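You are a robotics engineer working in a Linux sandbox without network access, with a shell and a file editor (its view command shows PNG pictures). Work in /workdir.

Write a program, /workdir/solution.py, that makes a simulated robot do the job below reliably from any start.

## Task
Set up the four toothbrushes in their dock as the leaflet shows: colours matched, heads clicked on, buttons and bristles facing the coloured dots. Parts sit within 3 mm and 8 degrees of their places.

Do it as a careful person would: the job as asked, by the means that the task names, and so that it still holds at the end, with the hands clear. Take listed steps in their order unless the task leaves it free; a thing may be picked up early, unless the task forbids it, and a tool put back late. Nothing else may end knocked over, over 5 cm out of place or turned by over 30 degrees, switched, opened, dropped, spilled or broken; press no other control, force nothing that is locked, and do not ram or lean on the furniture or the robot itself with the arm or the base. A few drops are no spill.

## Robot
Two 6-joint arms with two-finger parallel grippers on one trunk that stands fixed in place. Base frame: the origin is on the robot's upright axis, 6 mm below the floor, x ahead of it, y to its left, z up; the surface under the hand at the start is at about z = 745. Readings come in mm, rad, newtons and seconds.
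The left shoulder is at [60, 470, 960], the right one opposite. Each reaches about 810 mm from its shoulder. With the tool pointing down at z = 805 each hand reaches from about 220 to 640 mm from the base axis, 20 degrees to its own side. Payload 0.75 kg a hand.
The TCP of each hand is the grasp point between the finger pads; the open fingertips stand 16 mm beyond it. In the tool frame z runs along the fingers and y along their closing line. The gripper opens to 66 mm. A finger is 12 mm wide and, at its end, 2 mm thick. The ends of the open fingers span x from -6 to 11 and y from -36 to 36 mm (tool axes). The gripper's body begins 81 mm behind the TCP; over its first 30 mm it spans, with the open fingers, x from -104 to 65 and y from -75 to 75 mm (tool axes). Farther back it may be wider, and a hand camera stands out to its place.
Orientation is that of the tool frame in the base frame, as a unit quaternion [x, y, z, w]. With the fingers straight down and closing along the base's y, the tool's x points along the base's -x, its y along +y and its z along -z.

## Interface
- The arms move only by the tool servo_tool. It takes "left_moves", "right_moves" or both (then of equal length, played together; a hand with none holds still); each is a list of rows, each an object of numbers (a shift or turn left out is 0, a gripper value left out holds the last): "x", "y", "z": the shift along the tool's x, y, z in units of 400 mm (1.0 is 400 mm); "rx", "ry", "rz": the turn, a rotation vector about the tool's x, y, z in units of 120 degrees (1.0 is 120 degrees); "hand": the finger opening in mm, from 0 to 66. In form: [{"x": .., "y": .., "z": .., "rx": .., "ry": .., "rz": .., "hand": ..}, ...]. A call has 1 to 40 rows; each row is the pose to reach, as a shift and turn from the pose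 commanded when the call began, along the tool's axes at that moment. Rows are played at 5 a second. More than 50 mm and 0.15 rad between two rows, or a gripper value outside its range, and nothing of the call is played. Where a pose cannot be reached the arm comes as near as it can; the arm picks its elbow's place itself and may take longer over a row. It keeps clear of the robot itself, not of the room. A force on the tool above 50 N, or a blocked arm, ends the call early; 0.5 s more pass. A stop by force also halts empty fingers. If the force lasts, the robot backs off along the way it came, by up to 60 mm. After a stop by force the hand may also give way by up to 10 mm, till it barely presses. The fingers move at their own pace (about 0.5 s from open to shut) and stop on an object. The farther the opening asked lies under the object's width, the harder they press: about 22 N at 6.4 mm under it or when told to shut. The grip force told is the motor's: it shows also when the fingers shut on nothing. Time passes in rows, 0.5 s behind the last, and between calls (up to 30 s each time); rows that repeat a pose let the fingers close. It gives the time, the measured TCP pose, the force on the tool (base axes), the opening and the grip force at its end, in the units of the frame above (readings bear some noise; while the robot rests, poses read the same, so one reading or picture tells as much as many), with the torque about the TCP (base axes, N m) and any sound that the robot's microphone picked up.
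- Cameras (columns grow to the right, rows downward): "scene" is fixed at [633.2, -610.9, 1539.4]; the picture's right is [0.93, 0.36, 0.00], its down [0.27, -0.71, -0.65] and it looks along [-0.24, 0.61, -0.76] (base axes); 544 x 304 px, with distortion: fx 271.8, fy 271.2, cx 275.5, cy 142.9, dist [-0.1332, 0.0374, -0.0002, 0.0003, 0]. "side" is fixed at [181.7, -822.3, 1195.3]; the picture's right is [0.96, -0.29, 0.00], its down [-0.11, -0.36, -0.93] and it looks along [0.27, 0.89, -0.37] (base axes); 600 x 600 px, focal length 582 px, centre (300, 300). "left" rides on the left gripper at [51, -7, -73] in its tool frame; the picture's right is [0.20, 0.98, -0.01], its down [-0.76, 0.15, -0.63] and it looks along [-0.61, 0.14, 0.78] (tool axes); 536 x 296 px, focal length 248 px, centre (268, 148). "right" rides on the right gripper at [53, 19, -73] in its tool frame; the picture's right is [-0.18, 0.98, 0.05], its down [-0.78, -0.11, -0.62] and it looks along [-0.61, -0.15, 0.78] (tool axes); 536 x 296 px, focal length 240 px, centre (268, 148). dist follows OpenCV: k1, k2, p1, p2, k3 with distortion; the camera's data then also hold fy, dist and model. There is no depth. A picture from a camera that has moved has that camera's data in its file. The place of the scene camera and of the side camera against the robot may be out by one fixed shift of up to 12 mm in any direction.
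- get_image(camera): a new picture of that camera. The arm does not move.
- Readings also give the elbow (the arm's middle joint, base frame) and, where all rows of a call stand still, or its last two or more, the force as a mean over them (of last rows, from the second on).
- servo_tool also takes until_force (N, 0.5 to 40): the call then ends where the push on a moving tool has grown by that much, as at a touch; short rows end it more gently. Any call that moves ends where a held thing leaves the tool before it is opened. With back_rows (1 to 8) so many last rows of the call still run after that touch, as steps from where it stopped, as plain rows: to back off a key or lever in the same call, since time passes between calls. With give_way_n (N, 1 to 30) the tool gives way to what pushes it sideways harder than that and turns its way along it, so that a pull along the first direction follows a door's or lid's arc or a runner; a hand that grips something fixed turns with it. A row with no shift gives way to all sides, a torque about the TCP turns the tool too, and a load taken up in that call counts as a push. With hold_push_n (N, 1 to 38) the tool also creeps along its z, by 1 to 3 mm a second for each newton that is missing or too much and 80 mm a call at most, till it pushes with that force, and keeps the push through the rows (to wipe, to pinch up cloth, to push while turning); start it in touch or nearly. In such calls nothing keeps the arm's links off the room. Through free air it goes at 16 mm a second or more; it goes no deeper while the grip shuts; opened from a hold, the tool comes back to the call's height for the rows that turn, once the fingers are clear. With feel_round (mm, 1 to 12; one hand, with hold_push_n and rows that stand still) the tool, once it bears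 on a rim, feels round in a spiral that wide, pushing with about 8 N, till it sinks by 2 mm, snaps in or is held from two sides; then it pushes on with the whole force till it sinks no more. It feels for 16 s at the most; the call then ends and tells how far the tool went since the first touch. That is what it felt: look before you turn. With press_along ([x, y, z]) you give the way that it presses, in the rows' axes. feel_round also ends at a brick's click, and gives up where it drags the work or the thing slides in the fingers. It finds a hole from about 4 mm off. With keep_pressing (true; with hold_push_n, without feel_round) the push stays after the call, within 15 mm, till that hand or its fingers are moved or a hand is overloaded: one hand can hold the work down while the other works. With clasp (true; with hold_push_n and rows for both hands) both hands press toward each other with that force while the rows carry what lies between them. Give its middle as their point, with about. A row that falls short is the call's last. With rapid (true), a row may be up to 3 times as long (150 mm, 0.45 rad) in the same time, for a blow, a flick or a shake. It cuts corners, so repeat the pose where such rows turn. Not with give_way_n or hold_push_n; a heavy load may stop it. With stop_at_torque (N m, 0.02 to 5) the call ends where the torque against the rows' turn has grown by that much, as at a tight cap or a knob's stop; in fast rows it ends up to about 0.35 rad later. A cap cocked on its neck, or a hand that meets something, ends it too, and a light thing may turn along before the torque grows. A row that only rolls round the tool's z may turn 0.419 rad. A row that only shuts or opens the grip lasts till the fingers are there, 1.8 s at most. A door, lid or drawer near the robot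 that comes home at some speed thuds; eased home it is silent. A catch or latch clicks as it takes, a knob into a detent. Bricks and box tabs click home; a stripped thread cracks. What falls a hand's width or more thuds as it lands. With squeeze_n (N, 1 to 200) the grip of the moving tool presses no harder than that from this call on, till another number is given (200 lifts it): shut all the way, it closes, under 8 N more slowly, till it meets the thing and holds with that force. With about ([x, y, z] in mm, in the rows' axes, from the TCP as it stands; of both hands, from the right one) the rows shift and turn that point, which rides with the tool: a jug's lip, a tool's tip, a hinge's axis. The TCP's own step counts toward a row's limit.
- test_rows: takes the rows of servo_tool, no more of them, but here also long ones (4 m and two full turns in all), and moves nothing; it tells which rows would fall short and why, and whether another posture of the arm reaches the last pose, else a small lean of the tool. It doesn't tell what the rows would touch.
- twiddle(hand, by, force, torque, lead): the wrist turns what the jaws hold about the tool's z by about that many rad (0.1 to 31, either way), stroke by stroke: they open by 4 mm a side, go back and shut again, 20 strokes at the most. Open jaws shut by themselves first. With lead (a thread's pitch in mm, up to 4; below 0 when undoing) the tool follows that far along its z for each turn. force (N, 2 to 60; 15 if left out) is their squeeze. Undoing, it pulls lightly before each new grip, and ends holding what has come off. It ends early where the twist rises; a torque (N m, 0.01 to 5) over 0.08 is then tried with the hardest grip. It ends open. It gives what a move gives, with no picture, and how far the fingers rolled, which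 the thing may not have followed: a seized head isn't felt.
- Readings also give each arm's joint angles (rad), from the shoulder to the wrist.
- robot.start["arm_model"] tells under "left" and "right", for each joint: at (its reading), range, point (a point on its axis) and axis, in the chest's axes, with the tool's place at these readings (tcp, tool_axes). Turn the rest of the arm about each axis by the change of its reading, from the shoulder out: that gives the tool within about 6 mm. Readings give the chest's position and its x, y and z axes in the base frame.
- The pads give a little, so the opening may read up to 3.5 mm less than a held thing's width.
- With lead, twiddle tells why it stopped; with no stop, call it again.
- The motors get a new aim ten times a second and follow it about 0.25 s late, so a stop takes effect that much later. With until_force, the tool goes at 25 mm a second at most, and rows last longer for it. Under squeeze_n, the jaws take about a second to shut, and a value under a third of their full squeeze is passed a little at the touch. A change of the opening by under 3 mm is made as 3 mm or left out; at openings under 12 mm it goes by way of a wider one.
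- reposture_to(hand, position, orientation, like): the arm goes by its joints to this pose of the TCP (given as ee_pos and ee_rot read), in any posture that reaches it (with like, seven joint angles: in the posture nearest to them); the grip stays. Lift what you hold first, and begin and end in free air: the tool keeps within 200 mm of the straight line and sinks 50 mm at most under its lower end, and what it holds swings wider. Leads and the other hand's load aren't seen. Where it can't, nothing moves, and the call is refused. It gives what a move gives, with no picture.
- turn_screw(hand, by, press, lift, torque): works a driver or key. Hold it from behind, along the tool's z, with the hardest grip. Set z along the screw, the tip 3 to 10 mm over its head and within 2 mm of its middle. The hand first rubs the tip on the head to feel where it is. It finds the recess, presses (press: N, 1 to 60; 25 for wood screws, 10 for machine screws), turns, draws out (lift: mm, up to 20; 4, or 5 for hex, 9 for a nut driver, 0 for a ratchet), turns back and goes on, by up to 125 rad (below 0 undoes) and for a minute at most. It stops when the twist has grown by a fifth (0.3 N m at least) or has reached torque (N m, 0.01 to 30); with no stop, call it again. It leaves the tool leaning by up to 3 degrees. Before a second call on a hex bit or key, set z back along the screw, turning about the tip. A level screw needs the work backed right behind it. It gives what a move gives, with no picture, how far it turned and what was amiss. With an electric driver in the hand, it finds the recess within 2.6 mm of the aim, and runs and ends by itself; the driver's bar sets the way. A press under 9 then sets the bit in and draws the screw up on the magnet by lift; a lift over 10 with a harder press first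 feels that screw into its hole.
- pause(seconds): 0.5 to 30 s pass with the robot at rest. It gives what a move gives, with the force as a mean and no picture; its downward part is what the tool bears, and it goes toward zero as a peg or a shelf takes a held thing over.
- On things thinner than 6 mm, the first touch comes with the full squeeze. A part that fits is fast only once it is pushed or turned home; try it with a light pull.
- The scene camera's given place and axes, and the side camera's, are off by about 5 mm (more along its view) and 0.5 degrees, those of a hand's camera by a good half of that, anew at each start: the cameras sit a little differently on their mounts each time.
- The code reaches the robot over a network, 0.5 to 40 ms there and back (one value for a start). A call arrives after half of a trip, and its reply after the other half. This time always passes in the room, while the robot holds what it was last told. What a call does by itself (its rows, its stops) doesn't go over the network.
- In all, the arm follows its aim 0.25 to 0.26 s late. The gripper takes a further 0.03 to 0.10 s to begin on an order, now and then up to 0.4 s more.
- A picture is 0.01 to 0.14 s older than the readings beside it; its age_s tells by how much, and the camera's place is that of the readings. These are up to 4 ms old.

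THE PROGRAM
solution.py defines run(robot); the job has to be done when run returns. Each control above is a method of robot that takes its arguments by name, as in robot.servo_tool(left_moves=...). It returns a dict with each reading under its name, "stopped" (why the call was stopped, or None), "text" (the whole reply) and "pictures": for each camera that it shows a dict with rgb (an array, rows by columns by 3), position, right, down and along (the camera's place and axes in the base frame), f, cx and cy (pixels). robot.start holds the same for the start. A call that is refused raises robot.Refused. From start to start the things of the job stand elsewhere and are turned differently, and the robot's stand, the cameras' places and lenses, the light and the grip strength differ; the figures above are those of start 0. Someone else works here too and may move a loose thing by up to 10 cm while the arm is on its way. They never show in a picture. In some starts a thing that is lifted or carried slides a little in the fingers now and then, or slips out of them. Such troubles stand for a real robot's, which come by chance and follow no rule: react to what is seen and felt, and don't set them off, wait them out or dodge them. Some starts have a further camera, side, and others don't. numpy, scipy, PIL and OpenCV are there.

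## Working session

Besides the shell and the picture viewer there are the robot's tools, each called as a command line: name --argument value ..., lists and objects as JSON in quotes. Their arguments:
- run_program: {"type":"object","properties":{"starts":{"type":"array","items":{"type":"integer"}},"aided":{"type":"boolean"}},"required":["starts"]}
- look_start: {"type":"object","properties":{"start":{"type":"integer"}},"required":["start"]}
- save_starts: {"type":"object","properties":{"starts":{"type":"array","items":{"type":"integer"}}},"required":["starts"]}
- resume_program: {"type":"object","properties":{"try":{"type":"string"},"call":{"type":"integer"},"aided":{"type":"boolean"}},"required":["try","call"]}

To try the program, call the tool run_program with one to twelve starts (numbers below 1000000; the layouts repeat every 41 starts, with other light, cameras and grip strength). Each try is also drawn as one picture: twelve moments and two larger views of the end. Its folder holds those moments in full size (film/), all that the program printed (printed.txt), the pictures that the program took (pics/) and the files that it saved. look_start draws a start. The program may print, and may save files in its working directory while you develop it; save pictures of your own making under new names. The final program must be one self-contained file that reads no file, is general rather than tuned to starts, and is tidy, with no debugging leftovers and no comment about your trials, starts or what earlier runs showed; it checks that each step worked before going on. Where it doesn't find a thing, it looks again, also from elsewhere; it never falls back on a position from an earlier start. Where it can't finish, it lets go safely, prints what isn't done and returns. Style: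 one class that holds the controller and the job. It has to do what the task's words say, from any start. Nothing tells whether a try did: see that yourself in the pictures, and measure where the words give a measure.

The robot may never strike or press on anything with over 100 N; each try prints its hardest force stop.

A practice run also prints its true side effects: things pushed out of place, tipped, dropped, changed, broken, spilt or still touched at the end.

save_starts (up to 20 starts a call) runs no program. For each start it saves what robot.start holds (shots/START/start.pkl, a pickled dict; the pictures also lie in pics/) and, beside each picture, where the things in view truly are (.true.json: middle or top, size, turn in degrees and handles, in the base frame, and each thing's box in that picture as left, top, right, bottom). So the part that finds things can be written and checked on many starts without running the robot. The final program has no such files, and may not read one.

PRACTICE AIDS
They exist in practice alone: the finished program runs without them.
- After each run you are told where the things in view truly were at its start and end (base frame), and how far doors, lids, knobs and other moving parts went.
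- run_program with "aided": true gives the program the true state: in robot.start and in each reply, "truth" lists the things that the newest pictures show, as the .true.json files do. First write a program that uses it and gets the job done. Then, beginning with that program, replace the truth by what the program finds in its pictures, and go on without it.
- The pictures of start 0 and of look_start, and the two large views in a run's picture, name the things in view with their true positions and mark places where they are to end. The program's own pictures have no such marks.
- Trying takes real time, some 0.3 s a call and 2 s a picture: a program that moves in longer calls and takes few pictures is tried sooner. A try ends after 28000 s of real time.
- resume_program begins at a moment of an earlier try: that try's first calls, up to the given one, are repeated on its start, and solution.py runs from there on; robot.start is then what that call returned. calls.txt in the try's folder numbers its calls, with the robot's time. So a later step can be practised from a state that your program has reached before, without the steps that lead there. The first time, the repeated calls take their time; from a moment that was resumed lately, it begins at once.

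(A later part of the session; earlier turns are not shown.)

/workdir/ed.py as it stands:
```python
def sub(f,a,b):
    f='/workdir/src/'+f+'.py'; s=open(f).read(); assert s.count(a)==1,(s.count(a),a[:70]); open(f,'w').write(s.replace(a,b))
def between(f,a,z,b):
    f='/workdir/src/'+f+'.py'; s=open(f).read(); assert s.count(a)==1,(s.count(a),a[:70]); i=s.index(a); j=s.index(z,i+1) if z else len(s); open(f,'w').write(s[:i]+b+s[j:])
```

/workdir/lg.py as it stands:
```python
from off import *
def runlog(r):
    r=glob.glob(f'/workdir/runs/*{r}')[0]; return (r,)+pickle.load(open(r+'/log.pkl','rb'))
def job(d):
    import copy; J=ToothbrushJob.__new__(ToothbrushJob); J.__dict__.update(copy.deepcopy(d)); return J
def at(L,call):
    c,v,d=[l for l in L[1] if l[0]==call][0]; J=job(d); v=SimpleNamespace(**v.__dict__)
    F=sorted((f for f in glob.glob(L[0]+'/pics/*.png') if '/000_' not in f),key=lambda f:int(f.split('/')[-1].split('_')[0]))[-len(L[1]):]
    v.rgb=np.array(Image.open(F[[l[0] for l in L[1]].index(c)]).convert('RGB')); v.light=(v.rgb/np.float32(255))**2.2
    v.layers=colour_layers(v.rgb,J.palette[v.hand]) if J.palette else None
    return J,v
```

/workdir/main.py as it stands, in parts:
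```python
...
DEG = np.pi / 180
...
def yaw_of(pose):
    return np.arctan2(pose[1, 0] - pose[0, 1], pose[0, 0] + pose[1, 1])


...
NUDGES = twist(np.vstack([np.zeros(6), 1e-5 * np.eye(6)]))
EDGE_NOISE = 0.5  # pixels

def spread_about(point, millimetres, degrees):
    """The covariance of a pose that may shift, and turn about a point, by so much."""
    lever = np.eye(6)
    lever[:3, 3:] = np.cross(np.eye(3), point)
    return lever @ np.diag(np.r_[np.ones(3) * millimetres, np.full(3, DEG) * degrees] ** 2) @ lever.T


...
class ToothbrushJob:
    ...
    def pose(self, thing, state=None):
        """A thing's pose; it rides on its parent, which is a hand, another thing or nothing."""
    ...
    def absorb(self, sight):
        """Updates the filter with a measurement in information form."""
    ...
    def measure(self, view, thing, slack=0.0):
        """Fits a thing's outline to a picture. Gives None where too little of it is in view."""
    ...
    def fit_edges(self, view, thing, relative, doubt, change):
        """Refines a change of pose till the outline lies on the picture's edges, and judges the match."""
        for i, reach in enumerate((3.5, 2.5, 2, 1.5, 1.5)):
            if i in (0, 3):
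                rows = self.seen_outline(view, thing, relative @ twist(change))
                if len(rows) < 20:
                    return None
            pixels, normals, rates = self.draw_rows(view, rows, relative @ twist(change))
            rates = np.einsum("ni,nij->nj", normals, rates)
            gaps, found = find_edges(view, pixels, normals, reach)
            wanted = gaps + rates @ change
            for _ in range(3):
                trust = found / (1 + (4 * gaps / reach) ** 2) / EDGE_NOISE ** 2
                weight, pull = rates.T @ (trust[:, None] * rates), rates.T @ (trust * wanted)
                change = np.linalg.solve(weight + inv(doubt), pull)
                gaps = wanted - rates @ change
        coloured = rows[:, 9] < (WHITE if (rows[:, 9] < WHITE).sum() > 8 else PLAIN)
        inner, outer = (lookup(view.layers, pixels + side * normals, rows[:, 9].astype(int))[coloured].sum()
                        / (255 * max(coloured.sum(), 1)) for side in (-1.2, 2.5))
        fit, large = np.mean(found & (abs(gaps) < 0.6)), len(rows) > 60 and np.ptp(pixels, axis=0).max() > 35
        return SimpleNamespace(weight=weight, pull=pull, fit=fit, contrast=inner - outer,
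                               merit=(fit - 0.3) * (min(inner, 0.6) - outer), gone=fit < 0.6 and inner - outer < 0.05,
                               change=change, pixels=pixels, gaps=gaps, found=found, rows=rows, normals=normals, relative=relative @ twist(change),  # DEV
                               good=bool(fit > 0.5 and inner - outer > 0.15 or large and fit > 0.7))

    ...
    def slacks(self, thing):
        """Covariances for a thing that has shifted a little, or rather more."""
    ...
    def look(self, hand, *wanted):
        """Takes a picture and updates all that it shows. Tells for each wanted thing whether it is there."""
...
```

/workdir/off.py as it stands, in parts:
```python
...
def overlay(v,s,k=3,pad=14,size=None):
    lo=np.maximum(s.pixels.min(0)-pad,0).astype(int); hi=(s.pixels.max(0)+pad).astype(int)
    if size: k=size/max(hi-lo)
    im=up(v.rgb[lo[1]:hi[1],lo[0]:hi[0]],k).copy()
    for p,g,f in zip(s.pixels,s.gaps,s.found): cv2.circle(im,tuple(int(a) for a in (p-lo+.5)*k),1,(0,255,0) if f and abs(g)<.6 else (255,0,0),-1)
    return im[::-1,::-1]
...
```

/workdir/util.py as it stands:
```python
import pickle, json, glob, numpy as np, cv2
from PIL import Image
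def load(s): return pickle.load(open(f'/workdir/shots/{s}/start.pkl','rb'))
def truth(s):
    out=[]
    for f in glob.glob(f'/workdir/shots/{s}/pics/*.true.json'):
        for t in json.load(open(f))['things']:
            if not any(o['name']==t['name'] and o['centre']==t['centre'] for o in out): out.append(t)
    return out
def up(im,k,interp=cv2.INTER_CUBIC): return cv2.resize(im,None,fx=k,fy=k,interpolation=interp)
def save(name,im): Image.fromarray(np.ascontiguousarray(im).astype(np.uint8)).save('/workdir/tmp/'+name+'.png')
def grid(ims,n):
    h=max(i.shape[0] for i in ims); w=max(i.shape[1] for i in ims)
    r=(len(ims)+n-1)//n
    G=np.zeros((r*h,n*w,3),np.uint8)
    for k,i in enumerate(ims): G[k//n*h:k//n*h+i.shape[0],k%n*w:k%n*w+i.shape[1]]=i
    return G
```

```bash
cd /workdir && cat > f3.py <<'E'
from lg import *
L=runlog(sys.argv[1]); ims=[]
for c in map(int,sys.argv[3:]):
    J,v=at(L,c); t=[t for t in J.things if t.name==sys.argv[2]][0] if not sys.argv[2].isdigit() else J.things[int(sys.argv[2])]
    ims.append(v.rgb[::-1,::-1])
    for sl in [0.0]+J.slacks(t)[-1:]:
        s=J.measure(v,t,sl)
        if s: print(c,s.good,s.gone,round(s.fit,2),round(s.contrast,2),len(s.rows),s.change*[1,1,1,57,57,57]); ims.append(overlay(v,s,size=400))
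        else: print(c,None); ims.append(np.zeros((9,9,3)))
rows=[np.hstack([np.pad(i,((0,404-i.shape[0]),(0,4),(0,0))) for i in ims[k:k+3]]) for k in range(0,len(ims),3)]
save('a',grid(rows,1))
E
python3 f3.py 018_start4 "green handle" 166 167
```

```text
166 True False 0.86 0.41 145 [-0.25 -0.14  0.54 -0.09  0.09  0.18]
166 True False 0.84 0.41 159 [-0.09 -0.11  0.72 -0.04 -0.09 -5.74]
167 True False 0.71 0.73 118 [ 1.23 -2.66 -1.16  0.04  0.19 -0.05]
167 True False 0.92 0.81 124 [ 11.77 -18.59  -5.6   -9.6   -6.13  13.24]
```

View /workdir/tmp/a.png

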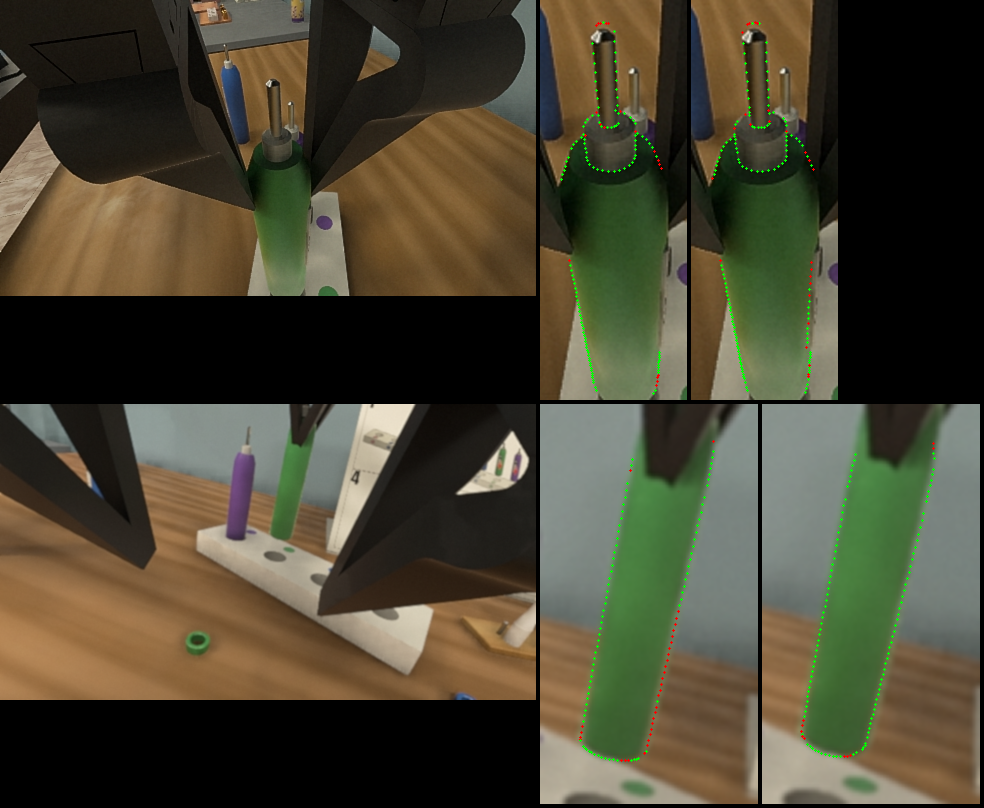

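```bash
cd /workdir && for s in 2 3; do tail -n 7 runs/018_start$s/log.txt | cut -c1-200; done
```

```text
244 521 looked right pink ring!! 0.31/0.00/29; green ring 0.91/0.27/47 | dock:[2.9,2.7,1.0]y0t0/0 green ring:[3.5,2.9,0.4]t1/0
244 521 travel right 2 6 [33.8,28.1] 0.69
246 530 travel left 1 1 [99.0,58.7] 0
249 542 looked right green ring? 0.85/0.04/48 | dock:[2.9,2.8,1.0]y0t0/0 green ring:[2.2,3.4,0.0]t0/2
250 542 looked left green ring 1.00/0.87/33 | dock:[3.0,2.7,1.0]y0t0/0 green ring:[2.2,3.3,0.1]t1/2
253 546 looked right green ring? 0.81/-0.02/47 | dock:[3.0,2.7,1.0]y0t0/0 green ring:[2.5,3.3,0.1]t1/1
254 546 looked left  | dock:[3.1,2.7,1.0]y0t0/0 green ring:[2.5,3.2,0.1]t1/1
272 553 plan blue ring 1.19 [('R', 38, 0.1)]
272 553 travel left 1 1 [62.4,99.0] 0
273 563 travel right 1 1 [49.5,56.8] 0
275 569 looked right blue ring 0.96/0.52/69 | dock:[-6.3,1.8,1.2]y-0t0/0 blue ring:[-5.1,1.8,1.3]t0/0
278 573 looked right blue ring 1.00/0.48/63 | dock:[-6.4,1.8,1.2]y-0t0/0 blue ring:[-5.0,1.7,1.3]t0/0
289 588 gripped blue ring 17.16 32.60 [-0.6,-0.3,0.7,-0.1,-0.5,0.4]
291 590 looked right blue ring? 0.87/0.06/45 | dock:[-6.4,1.9,1.2]y-0t0/0 blue ring:[-5.3,2.4,0.8]t0/0
```

```bash
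cd /workdir && python3 f3.py 018_start2 "green ring" 253 254 && cp tmp/a.png tmp/b.png && python3 f3.py 018_start3 "blue ring" 291 && python3 -c "
from util import *
a,b=[np.array(Image.open(f'tmp/{n}.png')) for n in 'ab']; w=max(a.shape[1],b.shape[1])
save('a',up(np.vstack([np.pad(x,((0,0),(0,w-x.shape[1]),(0,0))) for x in (b,a)]),.75,cv2.INTER_AREA))"
```

```text
253 False False 0.81 -0.0 47 [ 0.81  0.55 -0.56  0.36  0.01 -0.01]
253 False False 0.85 0.11 47 [ 1.22  0.93 -0.87  1.08 -0.4   0.21]
254 None
254 None
291 False False 0.87 0.06 45 [ 0.41  0.51  0.16  0.08 -0.42  0.  ]
291 False False 0.87 0.08 45 [ 0.44  0.62  0.13  0.2  -0.48  0.04]
```

View /workdir/tmp/a.png

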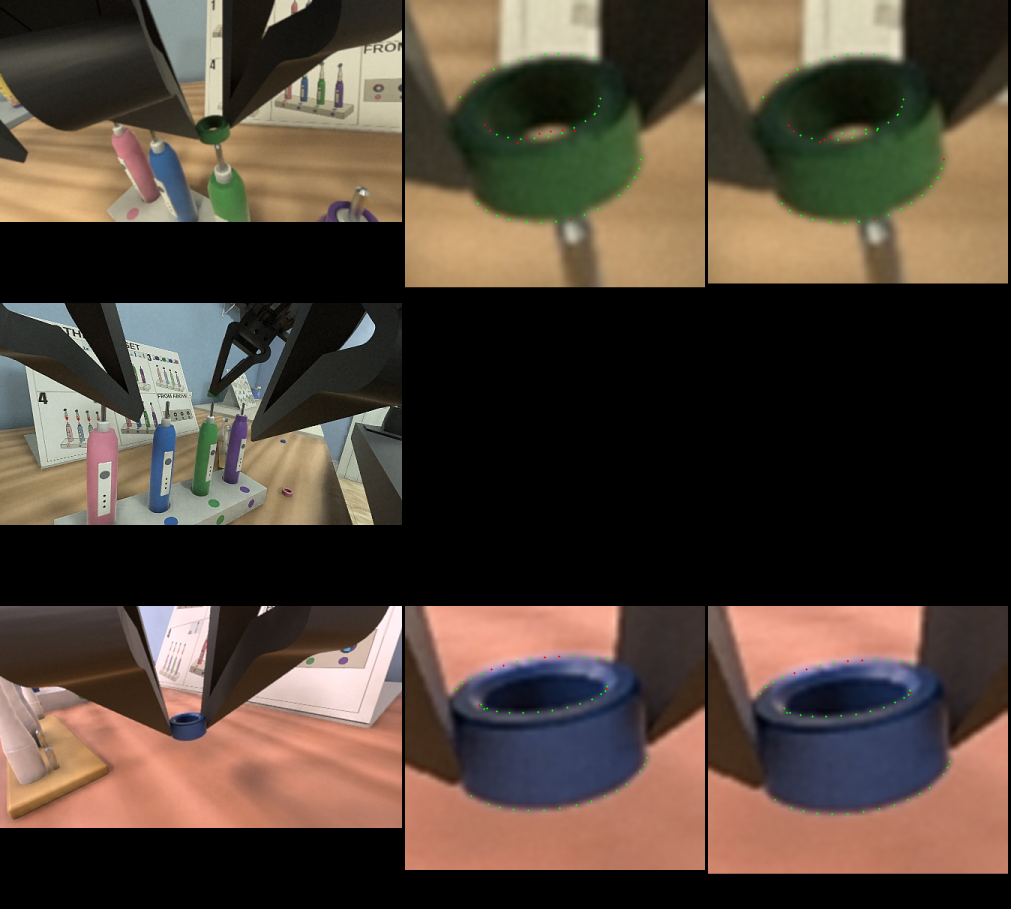

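```bash
cd /workdir
python3 - <<'E'
from ed import *
between('p2','            wanted = gaps + rates @ change\n','        coloured =','''            wanted, gaps = gaps + rates @ change, gaps - swell
            for _ in range(3):
                trust = found / (1 + (4 * gaps / reach) ** 2) / EDGE_NOISE ** 2
                share = trust / (trust.sum() + EDGE_SWELL ** -2)
                weighted = (rates - share @ rates).T * trust
                weight, pull = weighted @ rates, weighted @ wanted
                change = np.linalg.solve(weight + inv(doubt), pull)
                swell = share @ (wanted - rates @ change)
                gaps = wanted - rates @ change - swell
''')
sub('p2','        for i, reach in enumerate((3.5','        swell = 0.0\n        for i, reach in enumerate((3.5')
sub('p1','EDGE_NOISE = 0.5  # pixels','EDGE_NOISE, EDGE_SWELL = 0.5, 0.15  # pixels: the error of one sample, and one that a whole outline shares')
sub('p2','len(rows) > 60 and np.ptp','len(rows) > 35 and np.ptp')
E
grep -E "handle" runs/018_start1/log.txt | grep -E "looked|gripped|release|plan" | sed -E 's/dock:[^ ]* //' | cut -c1-130 | head -56
```

```text
44 108 plan pink handle 1.00 [('L', 10, 0.0)]
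48 138 looked left pink handle 0.89/0.78/208 | pink handle:[-11.6,6.3,1.0]y2t0/0
50 140 looked left pink handle 0.88/0.80/203 | pink handle:[-11.5,6.3,0.7]y2t0/0
55 148 gripped pink handle 24.35 32.80 [-0.1,-0.3,-0.3,0.4,0.2,-0.2]
57 150 looked left pink handle 0.88/0.73/181 | pink handle:[-11.9,6.1,0.4]y3t1/0
61 169 looked left pink handle 0.86/0.45/181 | pink handle:[-10.2,7.4,0.7]y5t0/0
62 169 looked right pink handle 0.83/0.84/159 | pink handle:[-10.2,7.6,0.9]y5t0/0
64 172 looked left pink handle 0.83/0.40/180 | pink handle:[-10.7,7.2,0.9]y6t0/0
65 172 looked right pink handle 0.77/0.89/159 | pink handle:[-10.7,7.3,0.9]y6t0/0
71 181 release pink handle [-0.3,-0.5,0.2,-0.1,0.1,0.1]
74 185 looked left pink handle 0.80/0.58/173 | pink handle:[-10.2,7.2,0.8]y7t0/0
75 185 looked right pink handle 0.80/0.84/146 | pink handle:[-10.2,7.5,1.2]y7t0/0
75 185 plan blue handle 1.00 [('L', 10, 0.0)]
79 204 looked left blue handle 0.90/0.26/193 | blue handle:[-11.2,5.8,0.6]y-4t0/0
81 207 looked left blue handle 0.92/0.27/186 | blue handle:[-11.2,5.8,0.6]y-4t0/0
85 213 gripped blue handle 24.29 32.60 [0.3,-0.2,0.7,0.3,-0.0,-0.5]
87 215 looked left blue handle 0.85/0.25/163 | blue handle:[-11.0,5.1,0.7]y-4t1/0
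92 234 looked left blue handle 0.84/0.12/165 | blue handle:[-10.8,7.2,1.4]y-5t0/1
93 234 looked right blue handle 0.95/0.67/116 | blue handle:[-10.9,7.2,1.3]y-5t0/1
95 237 looked left blue handle 0.85/0.14/162 | blue handle:[-11.2,7.5,0.3]y-4t0/0
96 237 looked right blue handle 0.80/0.73/145 | blue handle:[-11.2,7.6,0.5]y-4t0/0
103 247 release blue handle [0.0,-0.0,0.4,-0.1,-0.1,-0.0]
106 251 looked left blue handle 0.86/0.31/157 | blue handle:[-11.2,7.6,0.8]y-4t0/0
107 251 looked right blue handle 0.87/0.78/148 | blue handle:[-11.0,7.6,1.0]y-4t0/0
107 251 plan green handle 1.00 [('L', 10, 0.0)]
112 271 looked left green handle 0.84/0.26/195 | green handle:[-11.9,7.8,0.5]y1t0/0
114 274 looked left green handle 0.82/0.23/187 | green handle:[-12.0,7.8,0.5]y1t0/0
118 280 gripped green handle 24.73 32.70 [-0.3,0.1,-0.1,-0.1,-0.1,-0.1]
120 282 looked left green handle 0.81/0.16/163 | green handle:[-12.1,8.1,0.4]y0t0/0
125 302 looked left green handle 0.80/0.10/184 | green handle:[-10.9,7.1,0.2]y1t0/0
126 302 looked right green handle 0.91/0.58/117 | green handle:[-10.9,7.1,0.3]y1t0/0
128 305 looked left green handle 0.77/0.11/167 | green handle:[-11.0,7.1,0.1]y1t0/0
129 305 looked right green handle 0.87/0.42/146 | green handle:[-10.9,7.0,1.2]y1t0/0
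137 317 release green handle [-0.9,0.8,0.1,0.2,0.3,0.1]
140 321 looked left green handle 0.86/0.14/156 | green handle:[-11.5,7.3,0.6]y2t0/0
141 321 looked right green handle 0.86/0.74/148 | green handle:[-11.3,7.4,1.0]y1t0/0
141 321 plan purple handle 1.00 [('L', 10, 0.0)]
146 342 looked left purple handle 0.89/0.27/194 | purple handle:[-12.1,7.5,0.4]y-0t0/0
148 344 looked left purple handle 0.86/0.25/185 | purple handle:[-12.1,7.5,0.4]y-0t0/0
152 351 gripped purple handle 24.30 33.40 [0.2,0.2,0.5,-0.0,-0.1,0.1]
154 353 looked left purple handle 0.87/0.26/180 | purple handle:[-11.9,7.2,0.6]y4t1/1
159 373 looked left purple handle 0.84/0.14/164 | purple handle:[-10.9,6.6,0.6]y5t0/0
160 373 looked right purple handle 0.93/0.64/108 | purple handle:[-10.9,6.6,0.7]y5t0/0
162 375 looked left purple handle 0.84/0.13/164 | purple handle:[-10.1,6.6,0.7]y5t0/0
163 375 looked right purple handle 0.86/0.60/117 | purple handle:[-10.1,6.6,0.7]y5t0/0
170 386 release purple handle [-0.8,0.8,0.2,0.2,0.2,-0.2]
173 390 looked left purple handle 0.87/0.15/157 | purple handle:[-11.3,6.3,0.5]y4t0/0
174 390 looked right purple handle 0.90/0.76/145 | purple handle:[-10.9,6.4,0.8]y4t0/0Traceback (most recent call last):
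  File "<stdin>", line 13, in <module>
  File "/workdir/ed.py", line 2, in sub
    f='/workdir/src/'+f+'.py'; s=open(f).read(); assert s.count(a)==1,(s.count(a),a[:70]); open(f,'w').write(s.replace(a,b))
                                                        ^^^^^^^^^^^^^
AssertionError: (0, 'EDGE_NOISE = 0.5  # pixels')
```

```bash
cd /workdir && python3 - <<'E'
from ed import *
sub('p1b','EDGE_NOISE = 0.5  # pixels','EDGE_NOISE, EDGE_SWELL = 0.5, 0.15  # pixels: the error of one sample, and one that a whole outline shares')
sub('p2','len(rows) > 60 and np.ptp','len(rows) > 35 and np.ptp')
E
cat c5.py; ls runs/018_start1/pics | sed -n 1,12p; python3 -c "
from lg import *
L=runlog('018_start1'); print(L[1][30][2]['seen_truth'][:3])"
```

```text
from off import *
for s in STARTS[int(sys.argv[1])::2]:
    J,V=oldlog(f'016_start{s}'); J.calibrate(V); t0=time.time(); N=[]; J.note=lambda *a:N.append(a)
    ok=[J.locate(V,t,[(HOLDER_TOP*(t.kind=='head'),False)]) for t in J.handles+J.heads+J.rings]
    T=true_poses(J,truth(s)); o=''
    for t in J.known()[1:]:
        P=J.pose(t); Q=min((Q for u,Q in T if u.name==t.name),key=lambda Q:norm(Q[:3,3]-P[:3,3])); o+=f" {norm(Q[:3,3]-P[:3,3]):.0f}"+(f"/{yaw_of(inv(Q)@P)/DEG:.0f}" if t.kind!='ring' else '')
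    tr={};fa={}
    for _,n,M in N:
        for m,p in M:
            d=min(norm(Q[:3,3]-p) for u,Q in T if u.name==n); (tr if d<8 else fa).setdefault(n.split()[-1],[]).append(float(m))
    print(s,all(ok),round(time.time()-t0),o,{k:(min(tr[k]),max(fa.get(k,[0]))) for k in tr})
    del J.note
    for v in V: v.light=v.layers=None
    pickle.dump((J,V),open(f'tmp/cal{s}.pkl','wb'))
000_left.json
000_left.png
000_right.json
000_right.png
000_scene.json
000_scene.png
000_side.json
000_side.png
006_left.json
006_left.png
009_left.json
009_left.png
[{'name': 'toothbrush dock', 'centre': [469.0, 208.0, 756.0], 'size': [257.0, 75.0, 28.0], 'yaw': -164.0, 'tilt': 0, 'foot_top_z': [742.0, 770.0]}, {'name': 'pink toothbrush handle', 'centre': [560.0, 227.0, 824.0], 'size': [25.0, 25.0, 143.0], 'yaw': -169.0, 'tilt': 0, 'foot_top_z': [753.0, 896.0]}, {'name': 'pink marker ring', 'centre': [449.0, 126.0, 746.0], 'size': [17.0, 17.0, 8.0], 'yaw': 50.0, 'tilt': 0, 'foot_top_z': [742.0, 750.0]}]
```

```bash
cd /workdir && cat > f4.py <<'E'
from lg import *
D=[]
for n in range(int(sys.argv[1]),6,2):
    L=runlog(f'018_start{n}')
    for c,_,d in L[1]:
        if not d['palette'] or d['handles'][0].rest is None or c>215: continue
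        J,v=at(L,c)
        for t in J.handles:
            T=[x for x in J.seen_truth if x['name']==t.name.replace(' ',' toothbrush ')]
            if not T: continue
            dk=[x for x in J.seen_truth if 'dock' in x['name']]
            keep=J.state.copy(),J.doubt.copy(),t.rest.copy()
            J.doubt[t.slot,t.slot]+=spread_about((0,0,100),.7,(.5,.5,8))
            s=J.measure(v,t)
            if s and s.good:
                J.absorb(s); e=inv(s.relative)[:3,3]-(0,0,80)
                err=(yaw_of(J.pose(t))/DEG-T[0]['yaw']+180)%360-180
                if dk: err-=(yaw_of(J.pose(J.dock))/DEG-dk[0]['yaw']+180)%360-180
                D.append((n,c,t.colour,np.arctan2(e[0],-e[1])/DEG,np.arcsin(e[2]/norm(e))/DEG,norm(e),np.sqrt(J.doubt[t.slot,t.slot][5,5])/DEG,err))
            J.state,J.doubt,t.rest=keep
np.save(f'tmp/yaw{sys.argv[1]}.npy',D)
E
cat > f5.py <<'E'
import numpy as np
D=np.vstack([np.load(f'tmp/yaw{i}.npy') for i in (0,1)]); n,c,col,az,el,dist,sd,err=D.T
for lo,hi in ((0,20),(20,40),(40,60),(60,80),(80,110),(110,181)):
  print(lo,hi,end=': ')
  for e0,e1 in ((-90,35),(35,55),(55,90)):
    for d0,d1 in ((0,260),(260,900)):
      m=(abs(az)>=lo)&(abs(az)<hi)&(el>e0)&(el<=e1)&(dist>d0)&(dist<=d1)
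      print(f'{m.sum():3d} {np.median(sd[m]):.1f} {np.mean(err[m]*np.sign(az[m])):+.1f} {np.sqrt(np.mean(err[m]**2)):.1f}' if m.sum()>1 else ' '*16,end=' | ')
  print()
E
(python3 f4.py 0 & sleep 1; python3 f4.py 1; wait) && python3 f5.py
```

```text
0 20:  12 1.3 -0.6 1.0 |  28 1.3 +0.3 0.6 |   8 1.3 +0.3 0.9 |   2 1.3 +1.2 1.3 |   2 4.7 -1.4 1.4 |                  | 
20 40:   7 1.3 +0.2 1.3 |  17 1.3 +0.7 0.9 |   2 1.6 +1.3 1.3 |   2 1.3 -0.6 0.7 |                  |                  | 
40 60:   7 1.4 +0.4 1.6 |  38 1.5 -0.1 1.3 |   3 1.4 -1.4 2.8 |                  |  12 1.3 -3.3 4.3 |                  | 
60 80:   6 1.8 -6.0 6.1 |  15 1.8 -2.6 3.6 |   5 1.5 -2.7 5.1 |                  |  22 2.1 -0.5 3.5 |                  | 
80 110:   6 8.0 -0.7 2.2 |  31 8.0 +0.7 3.0 |  33 8.0 -1.0 2.7 |   6 6.5 +0.2 1.5 |  46 3.3 -2.8 4.7 |                  | 
110 181:   5 8.1 -0.3 3.1 |  51 8.0 +1.5 3.4 |  10 7.2 -1.1 3.0 |   5 8.1 +3.3 3.8 |  15 6.6 -1.4 2.7 |                  | 
```

```bash
cd /workdir
for r in runs/017_start30 runs/018_start[123]; do grep -A2 -E "release [a-z]* ?(ring|head)" $r/log.txt | grep -v "^--" | sed -E 's/\| dock:[^ ]* //' | cut -c1-130; done | head -44; grep -h "!!" runs/018_start[12]/log.txt | sed -E 's/\|.*//' | head -20
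```

```text
240 513 release green ring [0.5,0.1,1.0,0.0,0.0,-0.3]
243 517 looked right dock 0.94/0.99/48; green ring 0.88/0.95/26 green ring:[3.0,1.6,1.1]t0/0
244 517 looked left dock 1.00/0.98/39; green ring 0.87/0.81/23 green ring:[3.1,1.6,0.9]t0/0
283 597 release blue ring [-0.4,0.5,1.2,-0.1,-0.1,-0.3]
286 602 looked right green handle! 0.72/0.00/25; blue ring 0.97/0.87/34 blue ring:[2.7,1.8,1.1]t0/0
287 602 looked left dock 1.00/0.95/48; blue ring 0.94/0.69/32 blue ring:[2.8,1.9,1.0]t0/0
317 666 release purple ring [0.0,0.7,2.3,0.3,0.2,-0.3]
320 670 looked right purple ring 0.88/0.97/26 purple ring:[3.1,2.1,1.1]t0/0
321 670 slack purple ring 0.78 0.89 [-0.6,0.3,-0.9,-1.2,0.2,0.0]
345 732 release pink ring [-0.4,0.1,0.3,0.2,0.0,0.0]
348 736 looked right dock 0.99/0.96/83; blue handle! 0.87/0.14/54; green handle! 0.82/0.01/44; pink ring 0.85/0.77/78 pink ring:[3
348 736 plan pink ring 1.00 [('L', 10, 0.0)]
389 828 release pink ring [-0.2,-0.8,1.6,-0.0,0.0,-0.0]
392 832 looked left dock 0.97/0.78/63; blue handle! 0.76/0.08/70; pink ring 0.71/0.57/28 pink ring:[2.6,2.0,0.9]t0/0
393 832 looked right pink ring 0.97/0.89/29 pink ring:[2.6,2.0,1.1]t0/0
438 924 release head [0.5,-0.5,-1.4,-0.1,-0.1,0.3]
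441 929 looked right dock 1.00/0.96/26; head 0.79/0.83/124 head:[2.2,2.1,0.9]y-1t0/0
442 929 looked left dock 0.98/0.85/85; head 0.89/0.95/144 head:[2.5,2.6,0.7]y-0t0/0
466 980 release head [-0.9,-0.7,0.6,-0.3,0.2,0.1]
469 984 looked right head 0.79/0.70/145 head:[3.3,2.9,1.1]y-0t0/0
469 984 plan head 1.13 [('L', 30, 0.1)]
515 1069 release head [-0.8,-0.1,-1.0,-0.0,0.2,0.2]
518 1073 looked left head 0.88/0.95/163 head:[2.2,2.1,0.6]y0t0/0
519 1073 looked right dock 0.96/0.98/105; head 0.84/0.42/146 head:[2.2,2.1,0.6]y0t0/0
568 1158 release head [0.4,-0.2,0.5,-0.1,-0.2,0.2]
571 1163 looked right dock 0.95/0.94/55; purple ring! 0.71/0.13/24; head 0.84/0.73/103 head:[2.7,2.5,1.1]y0t0/0
572 1163 looked left dock 1.00/0.85/127; head 0.87/0.89/145 head:[2.7,2.4,0.8]y0t0/0
597 1213 release head [-0.4,0.9,0.2,0.1,0.0,-0.0]
600 1217 looked right head 0.80/0.73/141 head:[2.8,2.6,1.1]y-1t0/0
600 1217 plan head 1.13 [('L', 30, 0.1)]
655 1313 release head [0.3,0.0,-1.0,0.0,0.0,-0.2]
658 1317 looked left head 0.90/0.98/148 head:[2.2,2.6,0.7]y-1t0/0
659 1317 looked right dock 0.99/0.98/96; head 0.89/0.67/143 head:[2.6,2.3,0.6]y-1t0/0
212 483 release pink ring [0.1,-0.0,1.4,-0.2,0.0,-0.2]
215 487 looked left pink ring 0.91/0.97/32 pink ring:[-11.1,7.6,-0.2]t0/0
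216 487 looked right pink ring 0.63/0.70/35 pink ring:[-11.1,7.8,-0.2]t0/0
226 487 release purple ring [1.0,-0.2,0.4,0.1,-0.4,0.0]
229 491 looked right purple ring 1.00/0.79/26 purple ring:[2.6,3.2,0.3]t0/0
230 491 looked left purple ring 0.89/0.63/35 purple ring:[2.7,2.9,0.4]t0/0
221 457 release purple ring [-0.6,1.3,0.9,0.5,0.4,0.3]
224 461 looked left purple ring 0.93/0.99/27 purple ring:[-5.8,1.8,0.9]t0/0
225 461 looked right purple ring 1.00/0.84/30 purple ring:[-5.8,1.8,0.8]t0/0
268 549 release green ring [0.6,-0.3,2.0,0.0,0.0,0.1]
271 553 looked right green ring 0.84/0.74/37 green ring:[-5.2,2.6,0.6]t0/0
223 512 looked left blue ring!! 0.44/0.00/72 
63 168 looked right purple handle 0.82/0.49/170; pink ring!! 0.48/-0.00/65 
66 171 looked right purple handle 0.85/0.53/170; pink ring!! 0.38/-0.00/64 
79 188 looked right purple handle 0.83/0.63/227; pink ring!! 0.31/-0.00/65 
244 521 looked right pink ring!! 0.31/0.00/29; green ring 0.91/0.27/47 
```

```bash
cd /workdir && cat > f6.py <<'E'
from lg import *
for r in sys.argv[1:]:
    L=runlog(r); last={}
    for c,v,d in L[1]:
        for t in d['seen_truth']:
            if 'head' in t['name'] and 'holder' not in t['name']: continue
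            p=np.array(t['centre']); o=last.get(t['name'])
            if o and norm(o[1]-p)>3 and abs(o[1][2]-p[2])<3 and p[2]<835: print(r,t['name'],o[0],o[1],c,p)
            last[t['name']]=(c,p)
E
python3 f6.py 018_start{0,1,2,3,4,5}
```

```text
018_start1 blue marker ring 221 [ 276. -159.  746.] 223 [ 263. -254.  746.]
```

```bash
cd /workdir && grep -E "locate" runs/018_start2/log.txt | cut -c1-100; python3 f3.py 018_start2 "pink ring" 63 79; python3 -c "
from lg import *
L=runlog('018_start2'); J,v=at(L,63); print(J.pose(J.rings[0])[:3,3],[t for t in J.seen_truth if 'pink mar' in t['name']])"
```

```text
44 106 locate pink handle 0.29@501,290,0
44 106 locate blue handle 0.13@380,459,0
44 106 locate green handle 0.21@299,556,0
44 106 locate purple handle 0.18@234,334,0
44 106 locate head 0.17@446,-129,8 0.20@503,-159,8 0.15@448,-83,8 0.03@660,39,8 0.19@421,-59,8
44 106 locate head 0.16@446,-129,8 0.14@448,-83,8 0.18@421,-59,7
44 106 locate head 0.17@446,-129,8 0.15@448,-83,8 0.04@659,39,8
44 106 locate head 0.15@448,-83,8 0.03@660,40,8
44 106 locate pink ring 0.11@288,-40,0 0.05@737,677,0 0.03@774,685,0
44 106 locate blue ring 0.18@371,-366,0
44 106 locate green ring 0.10@407,-254,0
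44 106 locate purple ring 0.17@536,-211,0
63 False True 0.47 -0.0 64 [-2.99  0.01  2.07  0.05 -0.02  0.02]
63 False True 0.43 -0.0 65 [-2.11 -0.02  1.51  0.05 -0.03 -0.08]
79 False True 0.28 -0.0 65 [-6.   -0.27  3.98 -0.02 -0.02  0.01]
79 False True 0.34 -0.0 65 [-14.94  -0.07   8.7    0.03  -0.06   0.  ]
[288.04 -40.46   0.  ] [{'name': 'pink marker ring', 'centre': [284.0, -44.0, 746.0], 'size': [18.0, 18.0, 8.0], 'yaw': -43.0, 'tilt': 0, 'foot_top_z': [742.0, 750.0]}]
```

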